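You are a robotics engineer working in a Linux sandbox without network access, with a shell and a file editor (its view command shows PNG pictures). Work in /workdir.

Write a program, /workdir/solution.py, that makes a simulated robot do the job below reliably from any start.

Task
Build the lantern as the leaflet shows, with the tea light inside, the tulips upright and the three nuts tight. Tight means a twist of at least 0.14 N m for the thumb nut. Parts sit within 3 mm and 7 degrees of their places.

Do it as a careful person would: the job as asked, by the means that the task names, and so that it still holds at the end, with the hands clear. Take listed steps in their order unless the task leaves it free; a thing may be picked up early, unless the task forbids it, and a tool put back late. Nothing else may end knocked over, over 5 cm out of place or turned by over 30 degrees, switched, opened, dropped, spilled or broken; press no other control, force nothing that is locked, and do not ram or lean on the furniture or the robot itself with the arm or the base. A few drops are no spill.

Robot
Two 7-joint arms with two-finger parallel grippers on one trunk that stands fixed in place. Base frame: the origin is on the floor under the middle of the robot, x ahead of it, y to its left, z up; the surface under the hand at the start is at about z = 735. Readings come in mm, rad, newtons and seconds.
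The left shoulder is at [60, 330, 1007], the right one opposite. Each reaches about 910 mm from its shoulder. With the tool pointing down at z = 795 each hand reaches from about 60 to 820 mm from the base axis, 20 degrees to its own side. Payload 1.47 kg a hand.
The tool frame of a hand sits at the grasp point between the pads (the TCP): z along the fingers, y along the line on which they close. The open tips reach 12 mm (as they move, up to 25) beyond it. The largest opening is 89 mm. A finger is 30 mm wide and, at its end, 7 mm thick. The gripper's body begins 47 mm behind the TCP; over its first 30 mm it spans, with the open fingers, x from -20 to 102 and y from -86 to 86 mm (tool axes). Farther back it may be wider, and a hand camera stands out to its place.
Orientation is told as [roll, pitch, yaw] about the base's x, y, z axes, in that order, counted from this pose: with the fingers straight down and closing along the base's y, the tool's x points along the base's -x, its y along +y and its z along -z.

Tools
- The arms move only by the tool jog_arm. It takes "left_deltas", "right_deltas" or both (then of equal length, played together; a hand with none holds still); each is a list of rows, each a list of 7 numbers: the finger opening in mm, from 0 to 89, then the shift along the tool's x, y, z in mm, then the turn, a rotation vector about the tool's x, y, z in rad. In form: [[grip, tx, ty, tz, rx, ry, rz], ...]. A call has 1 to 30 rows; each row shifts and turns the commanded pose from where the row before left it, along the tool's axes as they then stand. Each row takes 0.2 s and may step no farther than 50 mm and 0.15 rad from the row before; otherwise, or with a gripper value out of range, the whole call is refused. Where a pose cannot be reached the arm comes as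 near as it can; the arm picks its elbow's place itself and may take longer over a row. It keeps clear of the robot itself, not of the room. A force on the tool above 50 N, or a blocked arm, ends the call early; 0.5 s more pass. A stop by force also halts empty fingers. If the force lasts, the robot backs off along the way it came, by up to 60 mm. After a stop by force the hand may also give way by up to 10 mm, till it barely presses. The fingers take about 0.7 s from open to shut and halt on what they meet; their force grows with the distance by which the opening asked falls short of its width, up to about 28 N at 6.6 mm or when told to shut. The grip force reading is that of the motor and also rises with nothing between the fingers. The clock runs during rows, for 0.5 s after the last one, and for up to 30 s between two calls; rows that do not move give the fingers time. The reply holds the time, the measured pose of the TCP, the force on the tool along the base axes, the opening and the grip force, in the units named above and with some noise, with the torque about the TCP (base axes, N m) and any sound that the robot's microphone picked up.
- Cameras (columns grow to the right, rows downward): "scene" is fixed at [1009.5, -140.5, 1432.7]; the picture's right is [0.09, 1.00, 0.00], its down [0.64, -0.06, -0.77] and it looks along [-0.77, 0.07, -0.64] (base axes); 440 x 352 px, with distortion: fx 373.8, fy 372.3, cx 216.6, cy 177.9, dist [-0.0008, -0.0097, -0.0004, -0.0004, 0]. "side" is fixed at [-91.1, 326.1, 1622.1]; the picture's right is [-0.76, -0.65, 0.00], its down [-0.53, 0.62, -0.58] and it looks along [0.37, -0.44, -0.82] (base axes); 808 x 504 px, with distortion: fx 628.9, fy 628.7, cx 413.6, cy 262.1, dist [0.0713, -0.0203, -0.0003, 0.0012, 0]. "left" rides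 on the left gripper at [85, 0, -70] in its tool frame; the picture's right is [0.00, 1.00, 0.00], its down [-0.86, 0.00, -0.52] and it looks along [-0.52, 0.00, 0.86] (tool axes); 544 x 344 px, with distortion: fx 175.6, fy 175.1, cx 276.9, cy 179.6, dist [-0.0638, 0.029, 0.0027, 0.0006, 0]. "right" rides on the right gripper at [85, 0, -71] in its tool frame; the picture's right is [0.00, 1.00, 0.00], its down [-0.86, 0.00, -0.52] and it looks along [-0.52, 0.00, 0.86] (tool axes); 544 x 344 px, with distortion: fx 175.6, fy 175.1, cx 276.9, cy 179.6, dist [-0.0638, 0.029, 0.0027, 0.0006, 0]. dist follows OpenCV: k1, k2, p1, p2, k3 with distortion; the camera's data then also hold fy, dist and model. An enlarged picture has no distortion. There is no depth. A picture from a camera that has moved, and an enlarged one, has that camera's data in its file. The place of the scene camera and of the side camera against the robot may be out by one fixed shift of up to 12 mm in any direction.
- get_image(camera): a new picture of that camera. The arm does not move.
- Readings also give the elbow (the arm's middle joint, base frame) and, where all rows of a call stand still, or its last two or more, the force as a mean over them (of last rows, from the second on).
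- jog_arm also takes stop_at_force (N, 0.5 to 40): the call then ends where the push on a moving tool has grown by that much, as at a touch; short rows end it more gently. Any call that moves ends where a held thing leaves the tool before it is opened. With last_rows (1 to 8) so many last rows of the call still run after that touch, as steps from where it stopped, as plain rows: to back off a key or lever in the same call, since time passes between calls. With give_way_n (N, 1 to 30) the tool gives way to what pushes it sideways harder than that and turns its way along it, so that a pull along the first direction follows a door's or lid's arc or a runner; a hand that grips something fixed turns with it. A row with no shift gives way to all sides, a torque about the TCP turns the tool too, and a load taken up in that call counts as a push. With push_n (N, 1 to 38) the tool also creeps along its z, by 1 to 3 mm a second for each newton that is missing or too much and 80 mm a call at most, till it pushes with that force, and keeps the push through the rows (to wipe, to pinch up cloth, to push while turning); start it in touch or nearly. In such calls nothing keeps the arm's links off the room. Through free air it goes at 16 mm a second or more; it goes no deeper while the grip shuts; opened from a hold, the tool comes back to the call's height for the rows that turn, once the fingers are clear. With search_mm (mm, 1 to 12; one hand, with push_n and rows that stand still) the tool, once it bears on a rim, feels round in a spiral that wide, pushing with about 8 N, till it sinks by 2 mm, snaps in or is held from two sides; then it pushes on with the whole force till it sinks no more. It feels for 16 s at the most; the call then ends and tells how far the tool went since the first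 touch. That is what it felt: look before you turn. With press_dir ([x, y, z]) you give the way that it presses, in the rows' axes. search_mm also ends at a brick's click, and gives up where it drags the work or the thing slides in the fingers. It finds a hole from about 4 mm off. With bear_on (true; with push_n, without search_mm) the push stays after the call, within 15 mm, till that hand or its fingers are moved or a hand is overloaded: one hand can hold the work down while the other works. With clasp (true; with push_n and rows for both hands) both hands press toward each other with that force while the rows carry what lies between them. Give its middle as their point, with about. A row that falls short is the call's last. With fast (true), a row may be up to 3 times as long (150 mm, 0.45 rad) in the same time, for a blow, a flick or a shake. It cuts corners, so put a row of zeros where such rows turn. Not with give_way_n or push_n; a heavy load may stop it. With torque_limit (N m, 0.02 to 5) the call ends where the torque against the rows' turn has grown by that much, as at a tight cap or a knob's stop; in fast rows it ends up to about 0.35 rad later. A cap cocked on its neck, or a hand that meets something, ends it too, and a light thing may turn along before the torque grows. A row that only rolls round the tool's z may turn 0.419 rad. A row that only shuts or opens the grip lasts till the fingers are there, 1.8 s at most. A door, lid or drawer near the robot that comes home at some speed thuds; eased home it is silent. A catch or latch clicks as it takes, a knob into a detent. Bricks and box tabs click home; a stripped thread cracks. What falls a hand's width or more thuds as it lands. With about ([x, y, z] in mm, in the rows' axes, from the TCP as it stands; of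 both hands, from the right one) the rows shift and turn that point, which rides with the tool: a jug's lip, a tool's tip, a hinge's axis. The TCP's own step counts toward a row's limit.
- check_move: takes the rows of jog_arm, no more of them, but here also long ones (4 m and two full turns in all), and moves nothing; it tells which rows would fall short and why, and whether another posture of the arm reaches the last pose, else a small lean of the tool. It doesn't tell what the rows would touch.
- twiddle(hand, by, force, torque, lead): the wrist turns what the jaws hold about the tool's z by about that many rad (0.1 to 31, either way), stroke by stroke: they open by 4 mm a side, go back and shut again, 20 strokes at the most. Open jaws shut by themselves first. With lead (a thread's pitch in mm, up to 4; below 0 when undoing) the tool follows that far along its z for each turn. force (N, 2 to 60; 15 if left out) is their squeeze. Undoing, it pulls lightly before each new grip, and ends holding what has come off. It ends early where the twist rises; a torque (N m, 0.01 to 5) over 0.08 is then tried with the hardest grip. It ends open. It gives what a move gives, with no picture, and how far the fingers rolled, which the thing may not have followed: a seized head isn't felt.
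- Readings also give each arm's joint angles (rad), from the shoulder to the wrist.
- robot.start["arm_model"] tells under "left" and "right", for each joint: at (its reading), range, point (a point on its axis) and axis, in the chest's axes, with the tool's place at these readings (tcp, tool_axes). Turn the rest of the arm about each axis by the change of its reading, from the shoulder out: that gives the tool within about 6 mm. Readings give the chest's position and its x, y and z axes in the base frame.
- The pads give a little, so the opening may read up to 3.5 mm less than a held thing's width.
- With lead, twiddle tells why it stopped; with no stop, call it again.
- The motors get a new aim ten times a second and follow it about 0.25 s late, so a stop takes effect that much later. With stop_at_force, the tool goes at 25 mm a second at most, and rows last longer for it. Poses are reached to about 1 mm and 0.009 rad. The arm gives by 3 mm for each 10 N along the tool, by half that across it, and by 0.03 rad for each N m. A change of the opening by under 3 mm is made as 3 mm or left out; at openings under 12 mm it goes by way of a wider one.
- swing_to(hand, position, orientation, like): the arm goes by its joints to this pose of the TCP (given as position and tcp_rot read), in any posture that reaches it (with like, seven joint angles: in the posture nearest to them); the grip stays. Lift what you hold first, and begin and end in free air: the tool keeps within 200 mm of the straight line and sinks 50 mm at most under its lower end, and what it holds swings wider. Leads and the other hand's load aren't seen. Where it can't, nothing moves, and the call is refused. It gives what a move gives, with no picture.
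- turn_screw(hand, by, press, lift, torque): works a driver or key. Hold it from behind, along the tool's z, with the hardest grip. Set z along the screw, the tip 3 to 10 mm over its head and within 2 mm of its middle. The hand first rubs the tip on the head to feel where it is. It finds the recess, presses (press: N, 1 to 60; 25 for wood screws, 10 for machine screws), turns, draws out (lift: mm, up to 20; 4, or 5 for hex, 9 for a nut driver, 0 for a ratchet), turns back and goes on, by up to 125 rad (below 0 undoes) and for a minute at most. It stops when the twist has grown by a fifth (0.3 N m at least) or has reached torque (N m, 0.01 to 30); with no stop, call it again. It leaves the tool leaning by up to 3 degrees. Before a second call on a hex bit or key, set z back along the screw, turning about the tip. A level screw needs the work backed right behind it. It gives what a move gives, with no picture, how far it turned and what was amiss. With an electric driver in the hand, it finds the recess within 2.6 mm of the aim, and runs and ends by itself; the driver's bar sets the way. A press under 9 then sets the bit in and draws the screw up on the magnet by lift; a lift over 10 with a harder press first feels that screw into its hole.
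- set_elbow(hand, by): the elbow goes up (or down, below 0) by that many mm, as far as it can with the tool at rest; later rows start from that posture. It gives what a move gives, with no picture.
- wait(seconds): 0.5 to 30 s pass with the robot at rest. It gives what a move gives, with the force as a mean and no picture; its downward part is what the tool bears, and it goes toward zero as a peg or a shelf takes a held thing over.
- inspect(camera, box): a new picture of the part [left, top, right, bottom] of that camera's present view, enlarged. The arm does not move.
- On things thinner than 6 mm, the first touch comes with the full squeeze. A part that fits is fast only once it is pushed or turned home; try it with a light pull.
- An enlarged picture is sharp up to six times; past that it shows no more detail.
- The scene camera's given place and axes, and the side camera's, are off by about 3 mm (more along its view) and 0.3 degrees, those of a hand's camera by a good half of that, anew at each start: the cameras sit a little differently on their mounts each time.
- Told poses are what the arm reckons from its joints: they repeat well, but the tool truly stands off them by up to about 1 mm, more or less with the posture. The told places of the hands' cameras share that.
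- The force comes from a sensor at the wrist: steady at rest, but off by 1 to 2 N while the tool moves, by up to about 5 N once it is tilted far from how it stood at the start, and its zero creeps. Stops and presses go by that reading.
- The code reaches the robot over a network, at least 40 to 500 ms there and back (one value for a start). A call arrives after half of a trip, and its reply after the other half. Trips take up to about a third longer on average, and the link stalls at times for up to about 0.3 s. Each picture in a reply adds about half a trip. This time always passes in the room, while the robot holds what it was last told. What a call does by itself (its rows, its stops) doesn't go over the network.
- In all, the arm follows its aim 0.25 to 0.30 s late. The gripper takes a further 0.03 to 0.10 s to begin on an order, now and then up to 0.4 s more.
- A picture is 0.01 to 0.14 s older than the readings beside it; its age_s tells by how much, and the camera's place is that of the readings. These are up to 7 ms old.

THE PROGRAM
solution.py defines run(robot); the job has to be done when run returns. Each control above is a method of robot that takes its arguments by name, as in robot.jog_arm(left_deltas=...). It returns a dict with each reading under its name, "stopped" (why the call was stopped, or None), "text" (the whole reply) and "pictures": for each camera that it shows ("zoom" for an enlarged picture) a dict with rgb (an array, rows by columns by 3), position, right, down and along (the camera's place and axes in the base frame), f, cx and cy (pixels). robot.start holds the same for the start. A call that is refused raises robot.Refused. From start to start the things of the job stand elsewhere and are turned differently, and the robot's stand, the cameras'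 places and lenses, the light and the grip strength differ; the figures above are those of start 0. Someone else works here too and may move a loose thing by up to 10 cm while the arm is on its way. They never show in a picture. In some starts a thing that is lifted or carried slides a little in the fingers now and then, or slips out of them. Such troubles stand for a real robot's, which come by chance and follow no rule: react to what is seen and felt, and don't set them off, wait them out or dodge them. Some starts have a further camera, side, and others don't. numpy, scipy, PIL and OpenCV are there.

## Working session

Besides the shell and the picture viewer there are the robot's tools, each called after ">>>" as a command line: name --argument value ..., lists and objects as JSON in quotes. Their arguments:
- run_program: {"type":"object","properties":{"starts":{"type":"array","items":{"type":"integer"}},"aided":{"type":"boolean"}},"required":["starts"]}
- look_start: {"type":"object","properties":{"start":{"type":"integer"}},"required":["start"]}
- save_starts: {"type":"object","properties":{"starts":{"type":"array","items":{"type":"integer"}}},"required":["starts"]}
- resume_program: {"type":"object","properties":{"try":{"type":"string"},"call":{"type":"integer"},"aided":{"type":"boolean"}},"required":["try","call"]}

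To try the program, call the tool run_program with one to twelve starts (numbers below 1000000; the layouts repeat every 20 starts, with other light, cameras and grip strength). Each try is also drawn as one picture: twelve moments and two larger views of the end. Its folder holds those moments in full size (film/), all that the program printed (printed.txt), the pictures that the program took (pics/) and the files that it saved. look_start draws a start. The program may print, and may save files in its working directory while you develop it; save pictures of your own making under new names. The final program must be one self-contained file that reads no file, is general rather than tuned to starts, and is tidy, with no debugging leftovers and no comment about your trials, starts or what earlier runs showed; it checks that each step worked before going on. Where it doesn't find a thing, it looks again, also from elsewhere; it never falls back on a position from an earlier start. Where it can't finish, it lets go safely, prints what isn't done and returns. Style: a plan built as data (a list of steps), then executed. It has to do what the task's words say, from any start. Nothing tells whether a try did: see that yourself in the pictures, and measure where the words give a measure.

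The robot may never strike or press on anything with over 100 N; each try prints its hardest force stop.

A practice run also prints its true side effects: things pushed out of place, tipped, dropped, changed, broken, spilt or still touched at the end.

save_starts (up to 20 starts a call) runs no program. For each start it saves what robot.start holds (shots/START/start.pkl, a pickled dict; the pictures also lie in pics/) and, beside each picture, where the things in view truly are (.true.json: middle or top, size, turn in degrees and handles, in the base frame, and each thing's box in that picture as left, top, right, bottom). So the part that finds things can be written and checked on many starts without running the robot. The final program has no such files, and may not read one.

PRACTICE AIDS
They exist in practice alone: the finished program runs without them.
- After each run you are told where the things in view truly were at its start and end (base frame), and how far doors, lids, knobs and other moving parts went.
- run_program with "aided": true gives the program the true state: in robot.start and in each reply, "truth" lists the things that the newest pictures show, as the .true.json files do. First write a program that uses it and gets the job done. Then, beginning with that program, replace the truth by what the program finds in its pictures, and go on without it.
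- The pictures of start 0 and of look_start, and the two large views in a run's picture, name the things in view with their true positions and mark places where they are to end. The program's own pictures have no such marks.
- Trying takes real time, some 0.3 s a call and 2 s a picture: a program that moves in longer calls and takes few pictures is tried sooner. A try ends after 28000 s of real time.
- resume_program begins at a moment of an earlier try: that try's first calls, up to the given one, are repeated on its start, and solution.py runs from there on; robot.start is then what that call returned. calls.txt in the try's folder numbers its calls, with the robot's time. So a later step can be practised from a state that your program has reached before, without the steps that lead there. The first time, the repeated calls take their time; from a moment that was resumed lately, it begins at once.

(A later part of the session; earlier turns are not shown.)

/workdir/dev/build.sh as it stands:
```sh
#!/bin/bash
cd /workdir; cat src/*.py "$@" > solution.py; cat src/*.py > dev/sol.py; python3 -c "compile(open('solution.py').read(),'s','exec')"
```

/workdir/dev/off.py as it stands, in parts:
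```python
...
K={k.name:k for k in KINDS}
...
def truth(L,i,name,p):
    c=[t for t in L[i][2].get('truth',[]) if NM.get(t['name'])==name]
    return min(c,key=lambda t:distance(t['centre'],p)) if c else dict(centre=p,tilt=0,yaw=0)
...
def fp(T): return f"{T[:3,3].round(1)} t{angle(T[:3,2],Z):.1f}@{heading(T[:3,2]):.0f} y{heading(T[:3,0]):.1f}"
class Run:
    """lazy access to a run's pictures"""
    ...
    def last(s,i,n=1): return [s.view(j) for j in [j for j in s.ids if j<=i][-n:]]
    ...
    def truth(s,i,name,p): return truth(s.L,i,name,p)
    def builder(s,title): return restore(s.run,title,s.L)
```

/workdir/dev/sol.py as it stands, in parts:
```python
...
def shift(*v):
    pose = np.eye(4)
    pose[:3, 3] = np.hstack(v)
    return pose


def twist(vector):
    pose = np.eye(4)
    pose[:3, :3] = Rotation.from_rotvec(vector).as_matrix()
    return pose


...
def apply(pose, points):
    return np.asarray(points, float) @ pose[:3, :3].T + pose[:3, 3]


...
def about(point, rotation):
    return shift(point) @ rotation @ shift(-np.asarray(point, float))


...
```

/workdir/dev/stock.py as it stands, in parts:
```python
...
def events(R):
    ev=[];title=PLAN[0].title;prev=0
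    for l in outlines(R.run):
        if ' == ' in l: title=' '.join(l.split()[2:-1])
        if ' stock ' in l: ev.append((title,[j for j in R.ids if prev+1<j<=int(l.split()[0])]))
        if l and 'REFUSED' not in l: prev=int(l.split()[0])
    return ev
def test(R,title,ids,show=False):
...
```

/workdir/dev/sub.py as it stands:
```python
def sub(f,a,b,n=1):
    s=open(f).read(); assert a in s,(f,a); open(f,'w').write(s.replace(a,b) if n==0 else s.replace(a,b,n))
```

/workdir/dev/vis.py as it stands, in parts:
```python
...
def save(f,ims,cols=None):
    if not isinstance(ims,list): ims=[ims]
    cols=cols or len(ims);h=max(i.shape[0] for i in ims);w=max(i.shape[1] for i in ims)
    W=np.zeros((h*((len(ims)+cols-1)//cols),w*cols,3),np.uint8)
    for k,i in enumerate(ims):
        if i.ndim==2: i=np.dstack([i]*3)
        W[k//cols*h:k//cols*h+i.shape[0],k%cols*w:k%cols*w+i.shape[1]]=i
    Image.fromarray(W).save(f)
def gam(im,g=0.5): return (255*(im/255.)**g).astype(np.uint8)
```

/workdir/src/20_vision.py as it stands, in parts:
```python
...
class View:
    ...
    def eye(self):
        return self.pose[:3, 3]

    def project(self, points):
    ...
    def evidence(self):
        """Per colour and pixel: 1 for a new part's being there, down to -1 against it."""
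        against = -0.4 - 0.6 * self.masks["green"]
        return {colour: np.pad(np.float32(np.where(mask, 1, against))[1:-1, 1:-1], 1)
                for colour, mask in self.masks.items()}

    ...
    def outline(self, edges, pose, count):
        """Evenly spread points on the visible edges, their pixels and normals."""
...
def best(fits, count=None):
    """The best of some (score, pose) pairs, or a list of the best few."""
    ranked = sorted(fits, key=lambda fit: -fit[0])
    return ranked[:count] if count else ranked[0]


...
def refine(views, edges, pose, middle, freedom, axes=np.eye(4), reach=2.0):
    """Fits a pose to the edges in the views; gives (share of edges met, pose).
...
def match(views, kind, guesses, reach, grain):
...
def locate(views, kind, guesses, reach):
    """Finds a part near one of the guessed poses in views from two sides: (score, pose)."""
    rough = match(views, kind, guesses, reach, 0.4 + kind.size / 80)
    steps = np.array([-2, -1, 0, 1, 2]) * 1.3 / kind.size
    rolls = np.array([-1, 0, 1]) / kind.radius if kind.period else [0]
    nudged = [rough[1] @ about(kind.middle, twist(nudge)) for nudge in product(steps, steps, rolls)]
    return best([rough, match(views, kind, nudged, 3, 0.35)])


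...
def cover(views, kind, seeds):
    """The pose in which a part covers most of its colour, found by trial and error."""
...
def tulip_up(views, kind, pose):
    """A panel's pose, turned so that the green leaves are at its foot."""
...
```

```bash
cd /workdir && ls runs runs/014_start7 runs/014_start7/film; nproc; free -g; cat runs/014_start7/out.txt | cut -c1-220 | head -120
```

```text
runs:
002_start0
003_start1
004_start1
005_start0
006_start4
007_start0
007_start7
008_start10
009_start1
010_start1
011_start0
011_start10
011_start17
011_start4
012_start0
012_start17
012_start4
013_start1
013_start4
014_start0
014_start1
014_start10
014_start17
014_start4
014_start7

runs/014_start7:
calls.txt
film
film.png
keep.pkl
log.pkl
out.txt
pics
printed.txt
solution.py
states.pkl

runs/014_start7/film:
00_0s.png
01_44s.png
02_78s.png
03_134s.png
04_211s.png
05_297s.png
06_455s.png
07_592s.png
08_731s.png
09_904s.png
10_1176s.png
11_1490s.png
2
               total        used        free      shared  buff/cache   available
Mem:               3           0           3           0           0           3
Swap:              0           0           0
11 rod 0.48 [7.2 3.0 2.2]
14 rod 0.51 [-0.5 -6.8 0.2]
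17 rod 0.70 [-0.4 0.2 0.6]
20 rod 0.76 [0.0 0.4 0.6]
23 rod 0.58 [0.1 -0.0 -0.1]
26 rod 0.76 [0.3 -1.3 0.6]
29 rod 0.82 [-1.1 -1.2 0.7]
32 rod 0.67 [0.0 -0.6 0.0]
35 rod 0.90 [-4.0 2.3 1.7]
38 rod 0.82 [-2.8 0.0 0.5]
41 rod 0.96 [0.2 -0.3 1.3]
44 rod 0.84 [1.5 2.5 0.6]
47 rod 0.89 [0.2 4.5 1.7]
50 rod 0.86 [-2.6 4.6 0.5]
50 calib right [-0.9 0.9 -0.4] [-0.0 1.4 1.9] <[570.8 -1.5 745.5] tilt0.0@-13 yaw90.1> [0.1 0.2 0.2 0.3 0.1 0.1]
54 rod 0.83 [-1.3 -0.7 1.6]
57 rod 0.54 [-0.1 1.3 1.0]
60 rod 0.91 [-0.2 -0.4 0.6]
63 rod 0.81 [0.1 1.2 0.3]
66 rod 0.51 [0.0 -0.1 -0.5]
69 rod 0.80 [1.4 -0.3 0.7]
72 rod 0.79 [1.4 1.0 1.1]
75 rod 0.66 [0.7 -0.4 0.1]
78 rod 0.95 [0.3 0.3 1.6]
81 rod 0.85 [0.1 -0.0 0.5]
84 rod 0.89 [0.4 -0.1 2.0]
87 rod 0.90 [0.2 -0.2 0.8]
90 rod 0.93 [0.2 0.1 1.7]
93 rod 0.85 [0.4 -0.1 0.7]
93 calib left [-0.7 -0.5 2.0] [-0.9 -0.6 0.2] <[570.5 -1.5 746.8] tilt0.0@-13 yaw90.1> [0.3 0.1 0.1 0.2 0.1 0.2]
106 stock ((yellow panel 0.57 [627.0 329.0 786.0]) (yellow panel 0.50 [524.0 248.0 786.0]) (blue panel 0.49 [439.0 248.0 786.0]) (yellow panel 0.45 [457.0 329.0 786.0]) (blue panel 0.45 [541.0 329.0 786.0]) (blue panel 0
106 == cup on the pedestal 118
112 measure cup 0.59 <[373.7 -155.7 744.7] tilt29.5@180 yaw-90.0> moved [-1.8 0.1 -3.4]
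117 last look 0.64 [0.2 0.6 0.1] right <[360.4 -155.7 768.2] yaw193 lean28/7>
120 grip 46.10 [-0.1 -0.3 0.1] [0.1 0.4 -0.3]
125 in hand 0.63 [0.1 0.2 -0.3] [-0.0 0.1 0.0] 46.10 (true [0.1 -0.6 1.0] 0)
128 lower True [0.5 0.5 1.6] [0.1 -0.2 0.3]
138 check cup 0.42 [0.5 0.3 0.8] [0.1 -0.2 -0.0]
138 == tea light in the cup 171
144 measure tea light 0.56 <[406.7 -30.5 747.4] tilt0.4@177 yaw0.0> moved [-0.0 -0.3 0.6]
150 last look 0.59 [-0.3 0.3 0.3] left <[406.6 -30.5 782.9] yaw105 lean-0/-0>
153 grip 37.10 [-0.4 0.0 0.6] [0.1 -0.5 -0.1]
158 in hand 0.53 [-0.8 -0.2 -0.3] [-0.0 -0.4 -0.0] 37.10 (true [0.3 -0.7 0.0] 0)
161 lower True [-0.4 -0.2 1.2] [-0.2 -0.4 0.9]
171 check tea light 0.50 [-0.2 -0.4 0.8] [2.3 0.3 -0.0]
171 == post 1 216
177 measure post 0.36 <[600.6 130.4 747.2] tilt1.1@-117 yaw0.4> moved [-0.1 1.4 0.4]
182 last look 0.56 [0.1 -0.6 0.0] left <[600.1 129.3 818.2] yaw210 lean-0/-0>
185 grip 18.90 [-0.1 -0.4 0.7] [0.2 -0.3 -0.0]
190 in hand 0.60 [-1.0 0.0 0.4] [-0.3 0.0 0.6] 18.90 (true [-0.2 0.5 -0.1] 0)
194 lower True [0.3 0.0 -0.3] [-0.5 0.1 1.0]
204 check post 0.56 [0.3 -0.3 -0.2] [0.0 0.0 0.6]
204 == post 2 267
210 measure post 0.48 <[620.3 177.4 746.5] tilt0.7@88 yaw-0.2> moved [0.2 -0.8 -0.3]
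215 last look 0.63 [-0.2 0.7 0.0] left <[620.3 178.2 817.5] yaw150 lean-0/0>
218 grip 18.90 [0.1 -0.4 0.5] [0.2 0.1 -0.4]
223 in hand 0.62 [-1.9 -0.5 -0.3] [0.1 -0.9 -0.3] 18.90 (true [-0.1 -0.3 0.3] 0)
226 lower True [0.1 0.6 89.0] [-0.5 0.0 -0.5]
228 in hand 0.62 [-1.1 0.0 0.2] [-0.0 -1.2 0.0] 18.90 (true [0.9 -0.4 0.4] 0)
229 search None [-1.4 0.5 9.1] [-2.7 1.5 -0.4]
230 lower True [-1.3 0.5 -0.4] [-0.6 -0.1 0.6]
240 check post 0.66 [0.3 -0.4 0.0] [-0.0 0.1 -0.3]
240 == post 3 325
246 measure post 0.48 <[513.3 130.4 746.8] tilt2.0@-41 yaw-0.2> moved [-0.4 1.1 -0.1]
251 last look 0.63 [0.4 -0.5 0.0] left <[514.8 129.0 817.7] yaw90 lean-0/-0>
254 grip 18.90 [-0.8 0.2 0.6] [0.1 0.7 0.2]
259 in hand 0.61 [0.0 -0.6 0.1] [0.1 -0.1 -0.4] 18.90 (true [0.4 -0.7 0.1] 0)
263 lower True [0.1 -0.2 -0.4] [-0.3 0.3 0.1]
273 check post 0.58 [-0.3 -0.6 -0.2] [0.1 -0.1 -0.1]
273 == post 4 377
279 measure post 0.49 <[534.9 179.8 746.9] tilt1.0@-77 yaw0.5> moved [-0.8 0.7 0.0]
284 last look 0.62 [0.4 -0.4 -0.0] left <[535.1 178.9 817.8] yaw150 lean0/-0>
287 grip 18.90 [-0.5 -0.2 0.8] [-0.5 0.3 0.1]
292 in hand 0.61 [0.5 -0.1 -0.4] [-0.1 0.1 0.6] 18.90 (true [-0.7 -0.7 0.6] 0)
296 lower True [0.3 -0.5 0.7] [-1.1 -0.6 0.8]
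306 check post 0.64 [0.4 -0.1 0.0] [0.0 0.1 0.3]
306 == post 5 434
312 measure post 0.50 <[430.4 128.7 746.7] tilt0.2@-90 yaw0.1> moved [0.7 0.4 -0.1]
317 last look 0.59 [0.1 -0.4 0.0] left <[430.4 128.5 817.7] yaw90 lean-0/0>
320 grip 18.90 [-0.7 -0.4 0.5] [-0.1 0.2 -0.9]
325 in hand 0.61 [1.0 -0.5 -0.5] [-0.0 0.0 0.1] 18.90 (true [-0.3 -0.4 0.5] 0)
329 lower False [0.5 -0.6 0.7] [-0.2 -1.2 2.9]
339 check post 0.57 [-0.2 0.1 -0.3] [0.0 0.0 0.2]
339 == post 6 489
345 measure post 0.49 <[451.4 174.2 747.0] tilt3.1@105 yaw59.7> moved [1.1 -1.5 0.1]
350 last look 0.64 [-0.2 1.2 0.0] left <[450.6 177.3 817.9] yaw150 lean0/-0>
353 grip 18.90 [-0.6 -0.3 0.8] [-0.2 -0.3 -0.6]
358 in hand 0.62 [1.5 -0.3 -0.6] [0.1 1.0 0.1] 18.90 (true [0.1 0.5 0.3] 0)
361 lower True [0.2 0.2 90.7] [-0.3 -0.5 0.8]
363 in hand 0.63 [-0.6 -0.3 0.0] [0.0 -0.2 -0.0] 18.90 (true [-0.3 1.2 -0.5] 1)
364 search None [0.5 -1.7 10.4] [-0.6 -0.3 -0.2]
365 lower True [0.8 -1.7 0.4] [-1.4 0.4 0.8]
375 check post 0.65 [0.2 -0.6 0.2] [0.1 0.1 0.6]
375 == blue panel 1 547
381 measure blue panel 0.58 <[434.6 248.0 746.8] tilt2.6@3 yaw90.0> moved [-2.6 0.1 -0.1]
386 last look 0.32 [-0.5 -0.5 -0.0] left <[437.1 248.2 814.2] yaw90 lean-0/0>
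389 grip 1.90 [-3.0 0.1 1.8] [0.1 -1.2 -0.0]
394 in hand 0.85 [-0.4 -0.3 -0.4] [-0.1 -0.3 -0.0] 1.90 (true [-0.3 0.2 0.1] 0)
404 lower True [0.7 -0.4 1.0] [-0.4 -0.2 0.7]
414 check blue panel 0.88 [0.8 -0.3 0.4] [0.0 0.1 0.1]
414 == blue panel 2 601
420 measure blue panel 0.63 <[539.9 328.3 746.0] tilt2.2@1 yaw90.0> moved [0.7 -0.6 -0.8]
425 last look 0.37 [-0.8 -1.1 -0.0] left <[542.0 328.3 813.5] yaw90 lean-0/0>
428 grip 1.90 [-3.8 -0.1 1.9] [0.3 -1.3 -0.7]
433 in hand 0.90 [-0.2 0.6 -0.7] [-0.2 0.0 -0.3] 1.90 (true [0.0 -0.0 1.1] 0)
438 lower True [0.7 -0.1 0.6] [-0.8 -0.4 0.7]
448 check blue panel 0.91 [0.8 0.2 0.2] [0.1 0.0 -0.0]
448 == blue panel 3 651
454 measure blue panel 0.52 <[604.7 248.3 746.7] tilt2.4@1 yaw90.1> moved [-2.4 0.2 -0.1]
459 last look 0.40 [0.5 0.0 0.0] left <[607.0 248.4 814.2] yaw90 lean-0/0>
462 grip 1.90 [-3.3 0.2 1.7] [-0.1 -0.7 -0.2]
467 in hand 0.89 [0.4 -0.1 -0.5] [-0.2 0.4 -0.4] 1.90 (true [0.5 -0.5 0.0] 0)
476 lower True [0.2 -0.2 1.0] [-0.5 -0.2 0.7]
486 check blue panel 0.92 [0.5 -0.1 -0.0] [-0.0 0.2 0.0]
486 == yellow panel 1 704
492 measure yellow panel 0.53 <[626.8 328.9 747.2] tilt1.0@-23 yaw90.0> moved [0.1 -0.6 0.4]
497 last look 0.39 [0.1 -0.3 -0.0] left <[627.6 328.5 814.6] yaw90 lean-0/-0>
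500 grip 1.90 [-3.8 -0.5 1.4] [0.4 -1.4 -0.8]
505 in hand 0.85 [-0.1 0.2 0.6] [-0.2 -0.1 -0.1] 1.90 (true [-0.7 0.2 0.1] 0)
510 lower True [0.6 -0.7 0.5] [-0.9 -0.1 0.9]
```

View /workdir/start0/pics/000_side.png

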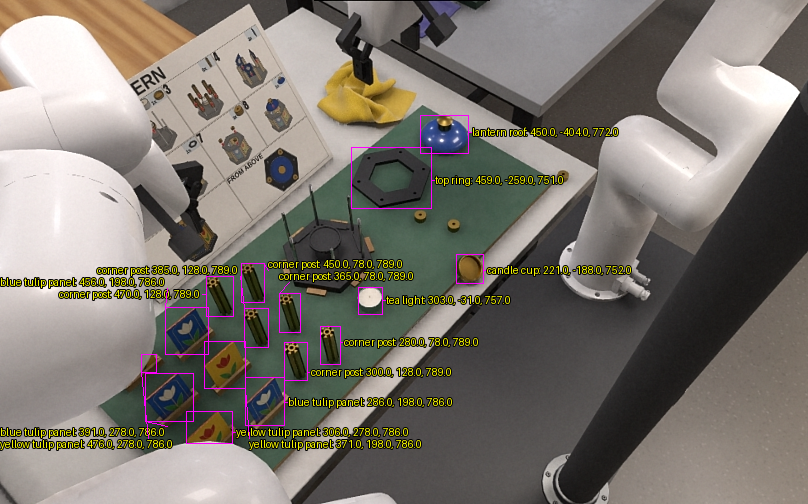

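```bash
cd /workdir && cat runs/014_start7/out.txt | cut -c1-260 | tail -n +140 | head -70; cat runs/014_start7/printed.txt | tail -20 | cut -c1-600
```

```text
608 in hand 0.85 [0.2 0.3 0.4] [0.1 -0.1 0.0] 27.50 (true [-0.4 0.1 0.2] 0)
611 lower True [-0.1 -0.1 0.8] [-0.6 -1.1 -2.7]
620 check ring 0.65 [0.3 -0.0 0.4] [-0.0 -0.1 -0.1]
620 == nut 1 898
626 measure nut 0.51 <[407.0 -342.6 745.7] tilt1.8@-63 yaw0.0> moved [-0.1 0.6 -1.1]
631 last look 0.57 [-0.4 -0.2 0.1] right <[407.1 -342.7 773.7] yaw210 lean0/0>
634 grip 20.80 [-0.6 -0.8 -0.6] [-0.1 0.2 0.0]
639 in hand 0.74 [0.4 0.1 -1.5] [-0.0 0.2 0.0] 20.80 
642 lower True [-0.1 0.1 -4.1] [-0.5 -1.2 -0.6]
643 twiddle <[570.6 59.6 884.4] yaw45 lean-0/1> 4.35 {'stopped': None, 'clock': 992.0, 'fingers rolled': 19.373, 'strokes': 7, 'pictures': {}}
646 twiddle <[570.6 59.1 881.3] yaw92 lean-0/0> 1.25 {'stopped': 'the twist at the wrist rose to the torque asked for', 'clock': 1071.0, 'fingers rolled': 18.186, 'strokes': 8, 'pictures': {}}
657 check nut 0.59 [0.2 -0.6 1.0] [0.7 0.2 0.0]
657 == nut 2 1082
663 measure nut 0.62 <[542.5 -438.5 734.3] tilt1.6@90 yaw0.0> moved [0.2 0.8 -0.5]
668 last look 0.65 [-0.2 0.2 0.1] right <[542.5 -438.4 762.3] yaw195 lean-0/-0>
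671 grip 20.80 [-0.2 -1.2 -0.7] [0.3 -0.0 0.4]
676 in hand 0.74 [0.4 0.3 -1.0] [-0.0 0.1 -0.0] 20.80 
679 lower True [0.3 0.2 -3.4] [-0.1 -0.8 -1.1]
680 twiddle <[516.6 -33.3 886.5] yaw33 lean-0/0> 5.67 {'stopped': None, 'clock': 1176.0, 'fingers rolled': 19.722, 'strokes': 7, 'pictures': {}}
683 twiddle <[516.3 -32.3 884.7] yaw93 lean-0/-0> 3.87 {'stopped': 'the twist at the wrist rose to the torque asked for', 'clock': 1254.8, 'fingers rolled': 18.029, 'strokes': 8, 'pictures': {}}
694 check nut 0.52 [-0.1 -0.1 0.6] [0.7 -0.5 0.0]
694 == nut 3 1266
700 measure nut 0.66 <[422.4 -399.0 746.7] tilt1.6@148 yaw-0.1> moved [1.9 -0.7 -0.1]
705 last look 0.68 [-0.2 0.4 0.0] right <[422.3 -398.9 774.6] yaw210 lean0/-0>
708 grip 19.50 [-0.5 -1.0 -1.1] [0.5 -0.0 0.3]
713 in hand 0.73 [0.0 0.2 -0.2] [0.0 0.3 -0.0] 19.50 
716 lower True [-0.2 -0.4 -4.4] [-0.3 -0.9 -1.1]
717 twiddle <[624.5 -33.4 885.6] yaw30 lean0/1> 4.09 {'stopped': None, 'clock': 1358.6, 'fingers rolled': 19.373, 'strokes': 7, 'pictures': {}}
720 twiddle <[624.0 -33.0 883.9] yaw93 lean-1/0> 2.39 {'stopped': 'the twist at the wrist rose to the torque asked for', 'clock': 1437.1, 'fingers rolled': 18.012, 'strokes': 8, 'pictures': {}}
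731 check nut 0.61 [-0.0 -0.8 1.2] [0.4 0.2 -0.0]
731 == roof 1448
737 measure roof 0.53 <[556.0 -336.9 746.2] tilt0.8@93 yaw0.0> moved [0.4 1.2 6.4]
742 last look 0.37 [-0.3 -0.6 -0.0] right <[555.9 -336.2 807.8] yaw210 lean0/0>
745 grip 29.40 [-0.1 -0.9 -0.7] [0.2 -0.3 -0.0]
750 in hand 0.47 [-2.5 0.6 3.3] [0.1 -2.7 -0.0] 29.40 (true [0.2 -1.4 0.9] 0)
753 lower True [0.0 0.0 -1.7] [-0.2 -1.1 -1.4]
762 check roof 0.45 [0.2 0.5 -0.4] [0.2 -0.5 0.0]
762 cpu 51.97
```

View /workdir/runs/014_start7/film.png

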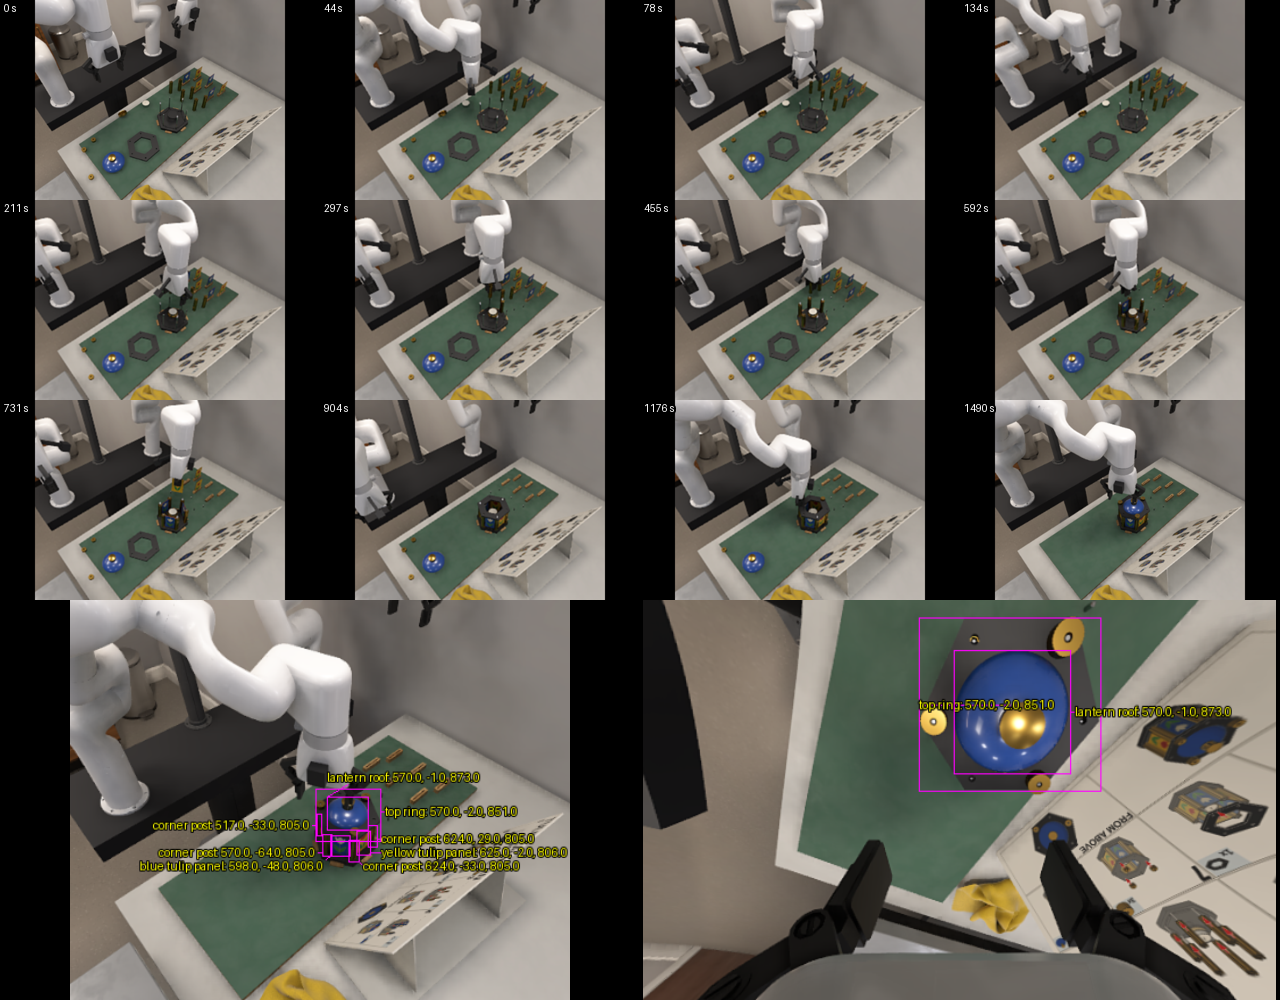

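```bash
cd /workdir && dev/build.sh dev/rec.py && cat > /tmp/a.py <<'E'
from stock import *
ims=[]
for run,j in (('014_start4',3),('014_start10',2),('014_start1',1)):
    R=Run(run);title,ids=events(R)[j]
    b,V=test(R,title,ids)
    print(ids,[v.eye.round() for v in V])
    row=[]
    for v in V:
        if v.cam!='left' or v.eye[1]-b.board[1,3]<150: continue
        im=gam(v.rgb,.6)
        for p in b.loose:
            P,uv,n=v.outline(p.kind.edges,p.pose,300)
            for x,y in np.rint(uv).astype(int): im[y,x]=(255,0,255)
        row.append(im)
    ims.append(np.hstack((row+[0*row[0]]*3)[:3]))
save('/tmp/a.png',np.vstack(ims))
E
sed -n 1,42p dev/vis.py | grep -n "def save" -A4; dev/py /tmp/a.py
```

```text
34:def save(f,ims,cols=None):
35-    if not isinstance(ims,list): ims=[ims]
36-    cols=cols or len(ims);h=max(i.shape[0] for i in ims);w=max(i.shape[1] for i in ims)
37-    W=np.zeros((h*((len(ims)+cols-1)//cols),w*cols,3),np.uint8)
38-    for k,i in enumerate(ims):
014_start4 518 blue panel 2 3 views 5 s ro82 ri66 ye47 ye46 bl38 ye35 
  extra ['nut 0.33 [ 509. -371.  744.] 88', 'nut 0.25 [ 357. -300.  745.] 66', 'blue panel 0.20 [578. 174. 747.] 87', 'nut 0.20 [ 363. -138.  742.] 9'] 
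  missed {('blue tulip panel', (575.0, 167.0, 757.0), 90)}
[509, 514, 518] [array([ 721.,  278., 1086.]), array([ 548., -212., 1145.]), array([ 549.,   39., 1146.])]
014_start10 531 blue panel 1 7 views 15 s bl93 ro49 ri42 ye41 ye34 ye31 
  extra ['nut 0.64 [ 652. -356.  753.] 1', 'nut 0.56 [ 481. -376.  754.] 3', 'nut 0.42 [ 386. -279.  755.] 1', 'blue panel 0.26 [436. 198. 790.] 1'] 
  missed {('blue tulip panel', (439.0, 198.0, 800.0), 0), ('blue tulip panel', (606.0, 258.0, 771.0), 90)}
[503, 508, 512, 517, 522, 526, 531] [array([ 724.,  175., 1088.]), array([ 553., -315., 1146.]), array([ 553.,  -65., 1146.]), array([ 774.,  225., 1018.]), array([ 653., -385., 1085.]), array([ 653., -115., 1086.]), array([ 554.,  226., 1147.])]
014_start1 533 blue panel 1 4 views 13 s ro84 ri61 ye45 ye42 ye29 
  extra ['nut 0.73 [ 313. -265.  753.] 23', 'nut 0.58 [ 378. -323.  740.] 1', 'nut 0.56 [ 438. -335.  740.] 1', 'blue panel 0.15 [312. 381. 747.] 88', 'blue panel 0.08 [401. 376. 784.] 2'] 
  missed {('blue tulip panel', (458.0, 406.0, 771.0), 90), ('blue tulip panel', (380.0, 380.0, 770.0), 90), ('blue tulip panel', (318.0, 372.0, 762.0), 90)}
[519, 524, 528, 533] [array([ 578.,  331., 1088.]), array([ 411., -163., 1146.]), array([ 410.,   86., 1145.]), array([ 625.,  380., 1017.])]
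```

View /tmp/a.png

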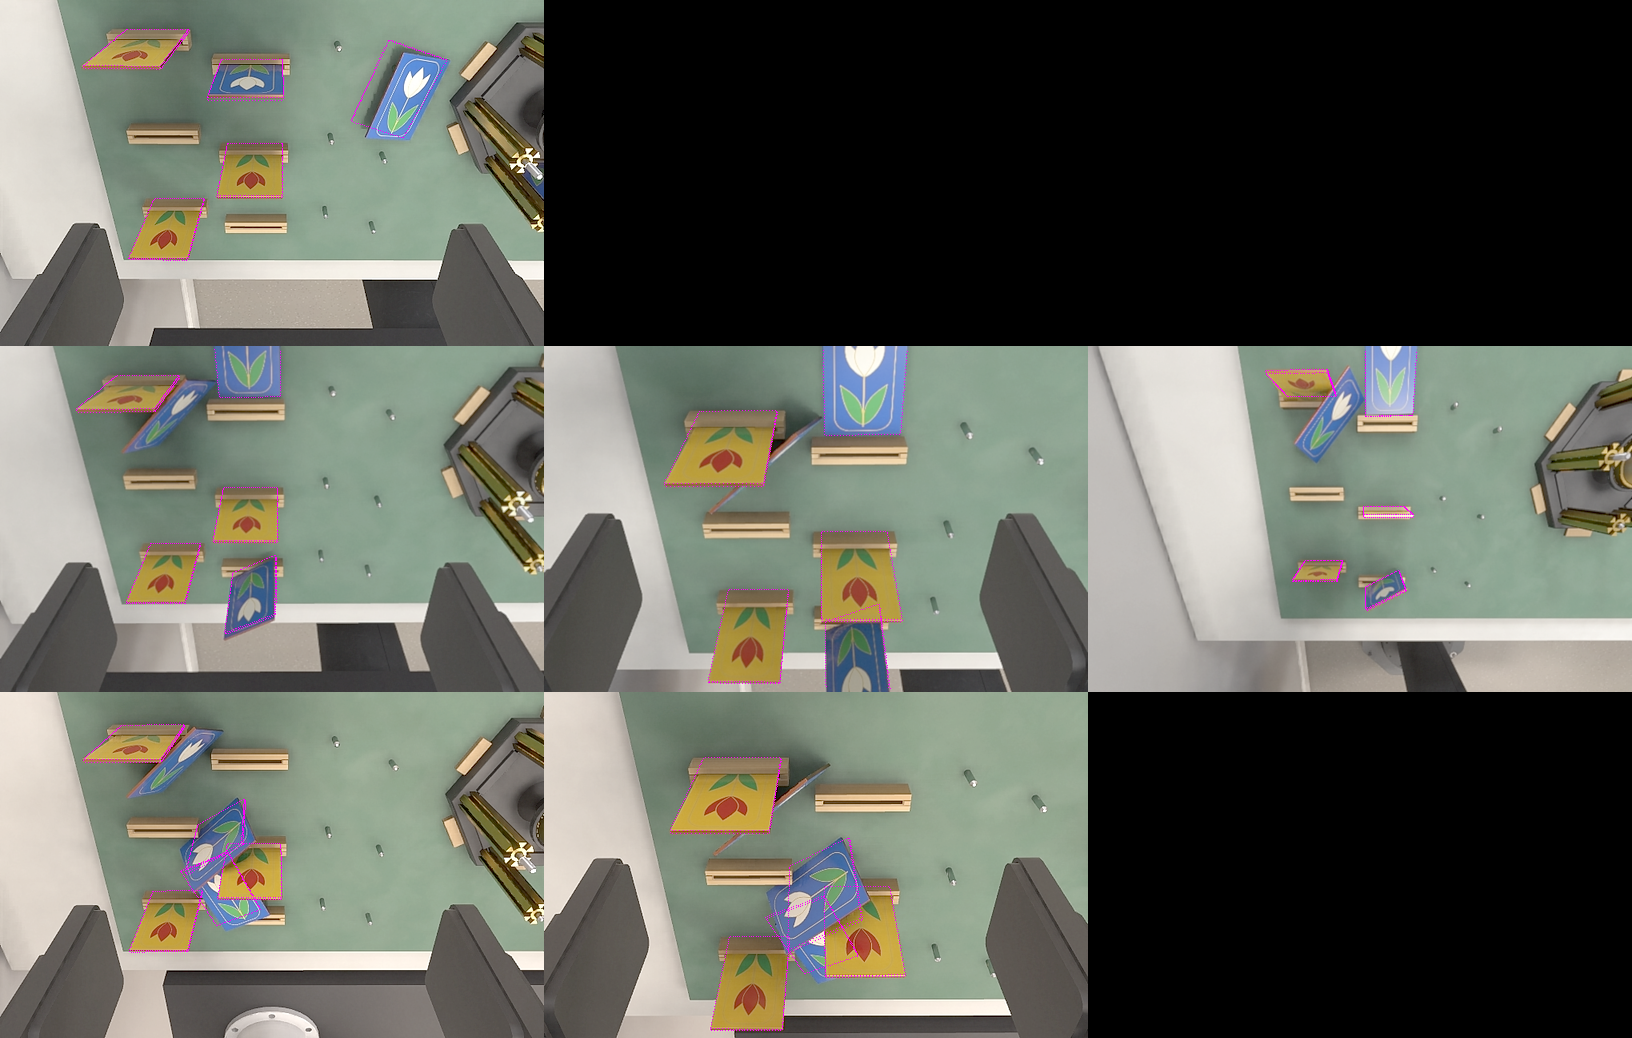

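```bash
cd /workdir && cat > /tmp/a.py <<'E'
from off import *
ims=[]
for run,i in (('014_start4',525),('014_start10',543),('014_start1',539)):
    R=Run(run);V=R.last(i,2);name,p0,p1=R.K[i][1];k=K[name]
    m=apply(p0,k.middle);t0=time.time()
    c=cover(V,k,[m,m+10*Z,m+20*Z]);t1=time.time()
    s,p=locate(V,k,[c],6)
    print(run,fp(c),apply(c,k.middle),'->',round(s,2),fp(p),apply(p,k.middle),R.truth(i,name,m)['centre'],round(t1-t0,1),round(time.time()-t1,1))
    p=tulip_up(V,k,p)
    for v in V:
        im=gam(v.rgb,.6)
        for q,col in((c,(255,255,0)),(p,(255,0,255))):
            P,uv,n=v.outline(k.edges,q,300)
            for x,y in np.rint(uv).astype(int): im[y,x]=col
        cv2.circle(im,tuple(np.rint(v.project(p[:3,3])).astype(int).tolist()),4,(255,0,0),-1)
        ims.append(im)
    ims.append(np.uint8(np.dstack([V[0].evidence['blue']]*3)*127+127))
save('/tmp/a.png',ims,3)
E
dev/py /tmp/a.py
```

```text
014_start4 [537.2 176.8 759.7] t90.7@-15 y75.0 [575.41 166.83 759.15] -> 0.51 [536.9 178.1 756.3] t89.8@-16 y74.3 [574.86 167.33 756.42] [575.0, 167.0, 757.0] 0.5 0.6
014_start10 [691.6 198.1 756.9] t95.2@-179 y-89.6 [652.26 197.37 753.3 ] -> 0.52 [693.6 196.9 749.8] t97.6@-180 y-89.5 [654.43 196.71 744.59] [654.0, 196.0, 748.0] 0.5 0.5
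014_start1 [287.9 359.1 775.5] t101.3@25 y115.2 [322.88 375.69 767.77] -> 0.44 [282.1 355.7 761.5] t95.3@26 y115.6 [317.64 372.65 757.82] [318.0, 372.0, 762.0] 0.5 0.5
```

View /tmp/a.png

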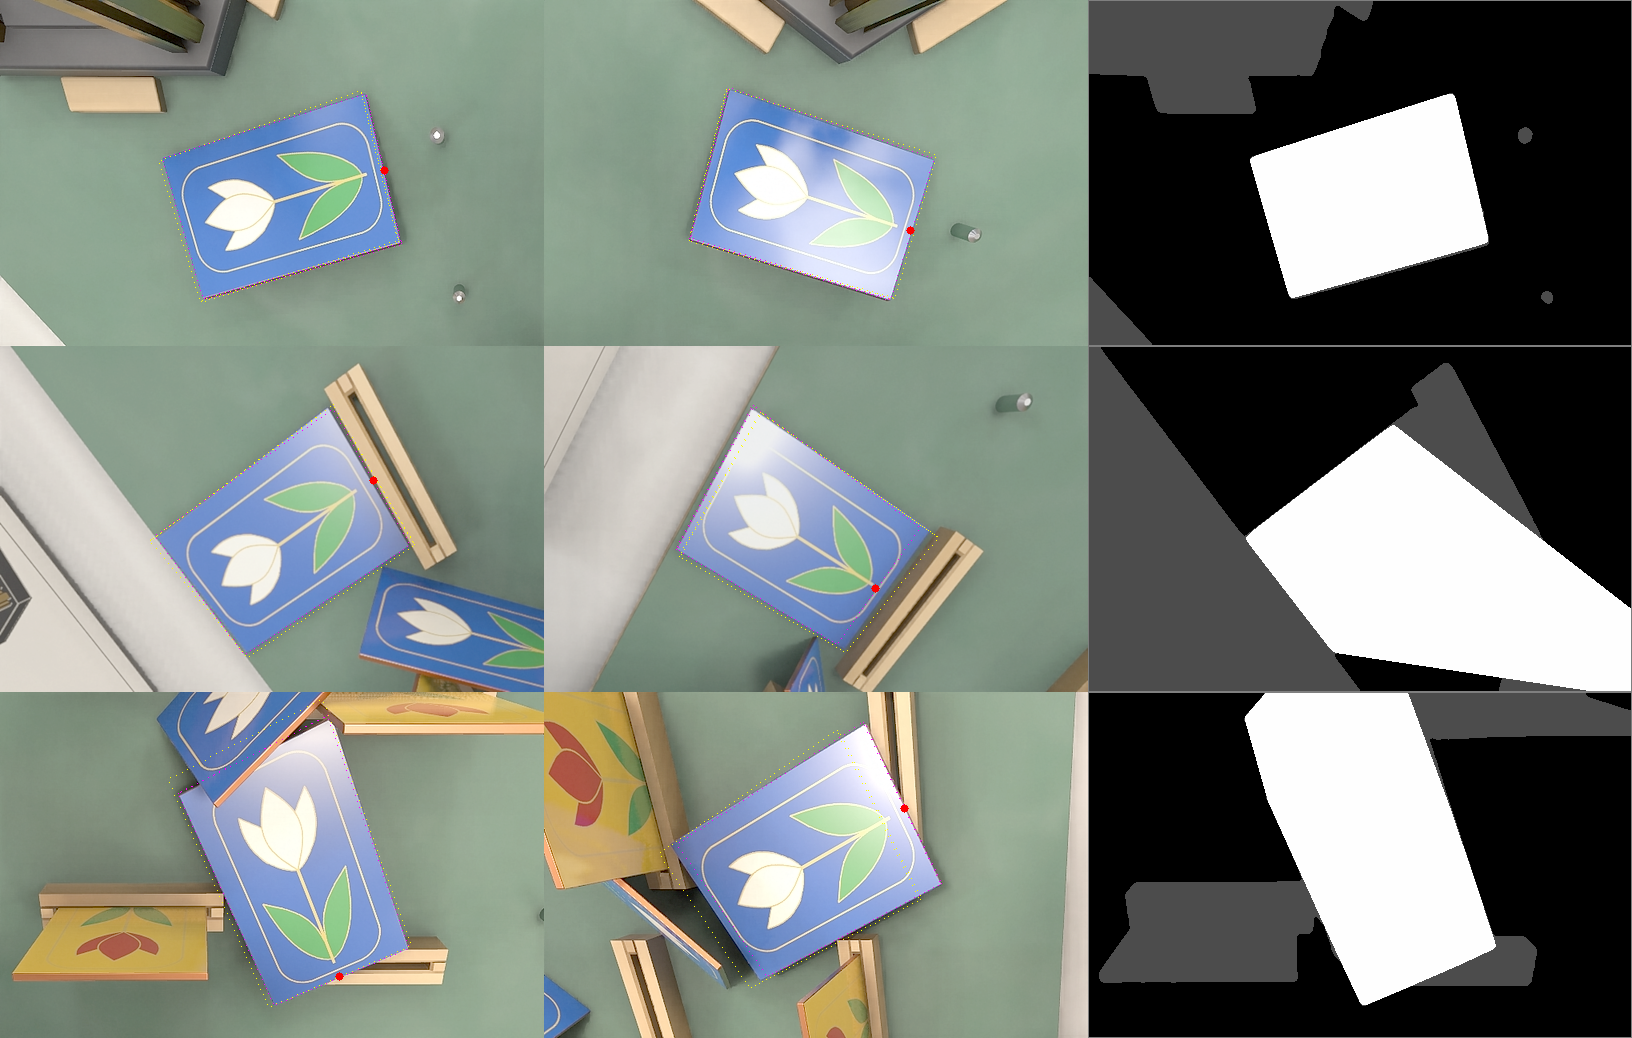

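```bash
cd /workdir && cat > /tmp/a.py <<'E'
from off import *
rng=np.random.default_rng(1)
for run,i in (('014_start4',525),('014_start10',543),('014_start1',539)):
    R=Run(run);V=R.last(i,2);name,p0,p1=R.K[i][1];k=K[name]
    m=apply(p0,k.middle);t0=time.time()
    c=cover(V,k,[m,m+10*Z,m+20*Z]);T=R.truth(i,name,m)['centre']
    F=[refine(V,k.edges,shift(rng.normal(0,[1,1,4]))@c@about(k.middle,twist(rng.normal(0,[.1,.02,.1]))),k.middle,[9,9,9,20,20,20],reach=r) for r in (2,4,6) for _ in range(20)]
    print(run,T)
    for s,p in best(F,60)[:40:4]: print('  ',round(s,2),apply(p,k.middle)-T,p[:3,1])
    for r in (2,4,6,8):
        s,p=refine(V,k.edges,c,k.middle,[9,9,9,20,20,20],reach=r);print(' reach',r,round(s,2),apply(p,k.middle)-T,p[:3,1])
    st=np.radians(np.arange(-16,17,4))
    G=[c@about(k.middle,twist(n)) for n in product(st,[-.03,0,.03],st)];t0=time.time()
    s,p=locate(V,k,G,8);print(' grid',round(s,2),apply(p,k.middle)-T,p[:3,1],time.time()-t0)
E
dev/py /tmp/a.py
```

```text
014_start4 [575.0, 167.0, 757.0]
   0.51 [-0.12  0.31 -0.59] [-0.1  -0.36  0.93]
   0.51 [-0.12  0.32 -0.59] [-0.1  -0.36  0.93]
   0.51 [-0.13  0.33 -0.58] [-0.1  -0.36  0.93]
   0.51 [-0.13  0.33 -0.58] [-0.1  -0.36  0.93]
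   0.51 [-0.13  0.33 -0.58] [-0.1  -0.36  0.93]
   0.51 [-0.13  0.33 -0.58] [-0.1  -0.36  0.93]
   0.51 [-0.13  0.32 -0.58] [-0.1  -0.36  0.93]
   0.51 [-0.13  0.32 -0.58] [-0.1  -0.36  0.93]
   0.51 [-0.13  0.33 -0.58] [-0.1  -0.36  0.93]
   0.45 [-0.33 -0.35  0.72] [-0.09 -0.29  0.95]
 reach 2 0.51 [-0.12  0.32 -0.58] [-0.1  -0.36  0.93]
 reach 4 0.51 [-0.13  0.33 -0.58] [-0.1  -0.36  0.93]
 reach 6 0.51 [-0.13  0.33 -0.58] [-0.1  -0.36  0.93]
 reach 8 0.51 [-0.13  0.33 -0.58] [-0.1  -0.36  0.93]
 grid 0.51 [-0.15  0.33 -0.57] [-0.11 -0.36  0.93] 1.2495269775390625
014_start10 [654.0, 196.0, 748.0]
   0.75 [-0.59  0.66 -2.84] [ 0.01 -0.01  1.  ]
   0.73 [-0.68  0.67 -3.41] [ 0.02 -0.01  1.  ]
   0.67 [-0.32  0.93 -0.17] [0.   0.14 0.99]
   0.6 [-0.07  1.03  1.73] [0.01 0.19 0.98]
   0.6 [0.07 1.03 1.55] [-0.01  0.19  0.98]
   0.59 [-0.28  0.79 -1.62] [-0.02  0.08  1.  ]
   0.56 [-0.6   0.31  0.5 ] [-0.08 -0.03  1.  ]
   0.54 [-0.07  1.09  3.05] [0.   0.22 0.98]
   0.5 [-1.58  0.21  1.09] [-0.13 -0.03  0.99]
   0.48 [-1.67  1.02  0.64] [-0.13  0.02  0.99]
 reach 2 0.44 [-1.51  1.23  3.37] [-0.11  0.17  0.98]
 reach 4 0.58 [-0.39  0.53 -1.32] [-0.02 -0.03  1.  ]
 reach 6 0.69 [-0.32  0.86 -1.13] [-0.01  0.11  0.99]
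 reach 8 0.61 [-0.13  1.01  1.28] [0.01 0.18 0.98]
 grid 0.64 [ 1.2   0.62 -2.51] [-0.04 -0.04  1.  ] 1.1272215843200684
014_start1 [318.0, 372.0, 762.0]
   0.4 [ 1.73  1.41 -0.64] [0.13 0.06 0.99]
   0.32 [3.97 3.54 4.34] [0.29 0.18 0.94]
   0.31 [4.31 3.06 4.52] [ 0.24 -0.03  0.97]
   0.31 [ 1.96  1.9  -0.14] [0.04 0.18 0.98]
   0.3 [ 4.32  3.19 -2.07] [0.06 0.2  0.98]
   0.29 [4.13 3.25 3.05] [-0.1   0.21  0.97]
   0.28 [4.27 3.29 1.65] [-0.05  0.23  0.97]
   0.27 [5.05 2.05 6.58] [0.11 0.09 0.99]
   0.26 [4.53 3.26 3.67] [0.3  0.15 0.94]
   0.26 [5.19 2.02 7.34] [0.09 0.08 0.99]
 reach 2 0.29 [4.57 3.49 5.63] [ 0.22 -0.01  0.98]
 reach 4 0.2 [4.8  2.73 4.8 ] [ 0.22 -0.1   0.97]
 reach 6 0.31 [3.03 1.98 0.82] [0.19 0.12 0.98]
 reach 8 0.38 [ 2.06  1.53 -0.36] [0.15 0.07 0.99]
 grid 0.54 [-0.18  0.67 -1.49] [0.02 0.01 1.  ] 1.1266889572143555
```

```bash
cd /workdir && cat > /tmp/e.py <<'E'
from sub import sub
sub('src/20_vision.py','''    rough = match(views, kind, guesses, reach, 0.4 + kind.size / 80)
    steps = np.array([-2, -1, 0, 1, 2]) * 1.3 / kind.size
    rolls = np.array([-1, 0, 1]) / kind.radius if kind.period else [0]
    nudged = [rough[1] @ about(kind.middle, twist(nudge)) for nudge in product(steps, steps, rolls)]
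    return best([rough, match(views, kind, nudged, 3, 0.35)])
''','''    fit = match(views, kind, guesses, reach, 0.4 + kind.size / 80)
    tips = np.arange(-2, 3) / kind.size
    rolls = np.arange(-1, 2) / kind.radius if kind.period else [0]
    for step in (4.5, 2.5, 1.2):
        nudged = [fit[1] @ about(kind.middle, twist(step * np.array(nudge)))
                  for nudge in product(tips, tips, rolls)]
        fit = best([fit, match(views, kind, nudged, 2 + step, 0.2 + step / 8)])
    return fit
''')
E
dev/py /tmp/e.py; dev/build.sh dev/rec.py; cat > /tmp/a.py <<'E'
from off import *
for run,i in (('014_start4',525),('014_start10',543),('014_start1',539)):
    R=Run(run);V=R.last(i,2);name,p0,p1=R.K[i][1];k=K[name]
    m=apply(p0,k.middle);t0=time.time();T=R.truth(i,name,m)['centre'];print(R.builder('post 1').bench.top)
    for d in (0,5,10):
        c=cover(V,k,[m+d,m+10*Z,m+20*Z]);t0=time.time()
        s,p=locate(V,k,[c],8);print(run,round(s,2),apply(p,k.middle)-T,p[:3,1],time.time()-t0)
E
dev/py /tmp/a.py
```

```text
745.8095878956107
014_start4 0.51 [-0.13  0.33 -0.58] [-0.1  -0.36  0.93] 1.3016140460968018
014_start4 0.51 [-0.1   0.32 -0.59] [-0.1  -0.36  0.93] 1.3169984817504883
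014_start4 0.51 [-0.12  0.32 -0.58] [-0.1  -0.36  0.93] 1.24861478805542
746.1807474596167
014_start10 0.66 [-0.4   0.52 -1.79] [-0.01 -0.09  1.  ] 1.173978328704834
014_start10 0.67 [-0.37  0.92 -0.31] [0.02 0.14 0.99] 1.3000025749206543
014_start10 0.73 [-0.68  0.67 -3.42] [ 0.02 -0.01  1.  ] 1.2426865100860596
745.6167888017629
014_start1 0.54 [-0.18  0.67 -1.49] [0.02 0.01 1.  ] 1.1918463706970215
014_start1 0.54 [-0.18  0.67 -1.49] [0.02 0.01 1.  ] 1.1227271556854248
014_start1 0.54 [-0.18  0.67 -1.49] [0.02 0.01 1.  ] 1.1472246646881104
```

```bash
cd /workdir && cat > /tmp/b.py <<'E'
from off import *
for run in ('014_start4','014_start10'):
    R=Run(run)
    for i,(n,kw,r) in enumerate(R.L):
        if isinstance(r,dict) and r.get('stopped') and 'left the tool' in r['stopped']:
            print(run)
            for j in range(i-4,i+1):
                n,kw,r=R.L[j]
                if isinstance(r,dict) and 'left_position' in r: print('  ',j,n,r['clock'],r['left_position'],r['left_width'],r['stopped'])
E
dev/py /tmp/b.py; grep -h "in hand" runs/014_start{0,1,4,10,17}/out.txt | awk '{print $1,$4,$5,$6,$7}' | awk -F'[][ ]+' '{ if ($5>3 || $5<-3) print }' | head -30; grep -c "grip" runs/014_start*/out.txt
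```

```text
014_start4
   284 jog_arm 412.6 [600.3, 178.2, 817.1] 38.7 None
   285 jog_arm 414.1 [600.4, 178.2, 817.2] 18.7 None
   286 jog_arm 415.6 [600.2, 178.5, 842.4] 18.7 None
   287 jog_arm 417.3 [600.0, 178.7, 966.5] 18.7 None
   288 swing_to 419.0 [583.6, 132.7, 966.9] 0.0 stopped (left hand): the held thing left the tool; the commanded pose is now the measured one
014_start4
   491 jog_arm 745.0 [436.5, 298.8, 813.4] 21.6 None
   492 jog_arm 746.5 [435.6, 298.6, 813.6] 2.0 None
   493 jog_arm 748.0 [436.8, 298.3, 838.8] 2.0 None
   494 jog_arm 749.7 [436.0, 298.8, 963.5] 2.0 None
   495 swing_to 751.4 [563.0, 135.5, 994.2] 0.0 stopped (left hand): the held thing left the tool; the commanded pose is now the measured one
014_start10
   491 jog_arm 791.2 [608.2, 198.1, 867.9] 21.6 None
   492 jog_arm 794.1 [608.8, 198.0, 813.6] 21.6 None
   493 jog_arm 795.7 [606.2, 198.0, 813.9] 2.1 None
   494 jog_arm 797.2 [607.7, 197.8, 838.2] 2.1 None
   495 jog_arm 798.5 [608.3, 198.0, 947.9] 0.0 stopped in row 4 (left hand): the held thing left the tool; the commanded pose is now the measured one
340 0.59 [0.0 0.1 25.5]
477 0.66 [-1.5 0.4 3.1]
1271 0.62 [-2.1 1.3 9.0]
1292 0.27 [1.6 -2.7 28.5]
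2077 0.40 [-0.6 0.3 4.0]
189 0.50 [-0.5 -0.4 6.0]
896 0.61 [-0.1 0.3 3.6]
164 0.35 [-2.0 -0.3 3.3]
407 0.66 [-1.0 -0.6 19.7]
1370 0.80 [-0.2 -0.3 21.0]
521 0.41 [-1.2 0.9 -4.2]
526 0.51 [-0.4 1.0 4.6]
806 0.46 [-2.9 0.6 4.1]
runs/014_start0/out.txt:19
runs/014_start1/out.txt:27
runs/014_start10/out.txt:20
runs/014_start17/out.txt:20
runs/014_start4/out.txt:24
runs/014_start7/out.txt:19
```

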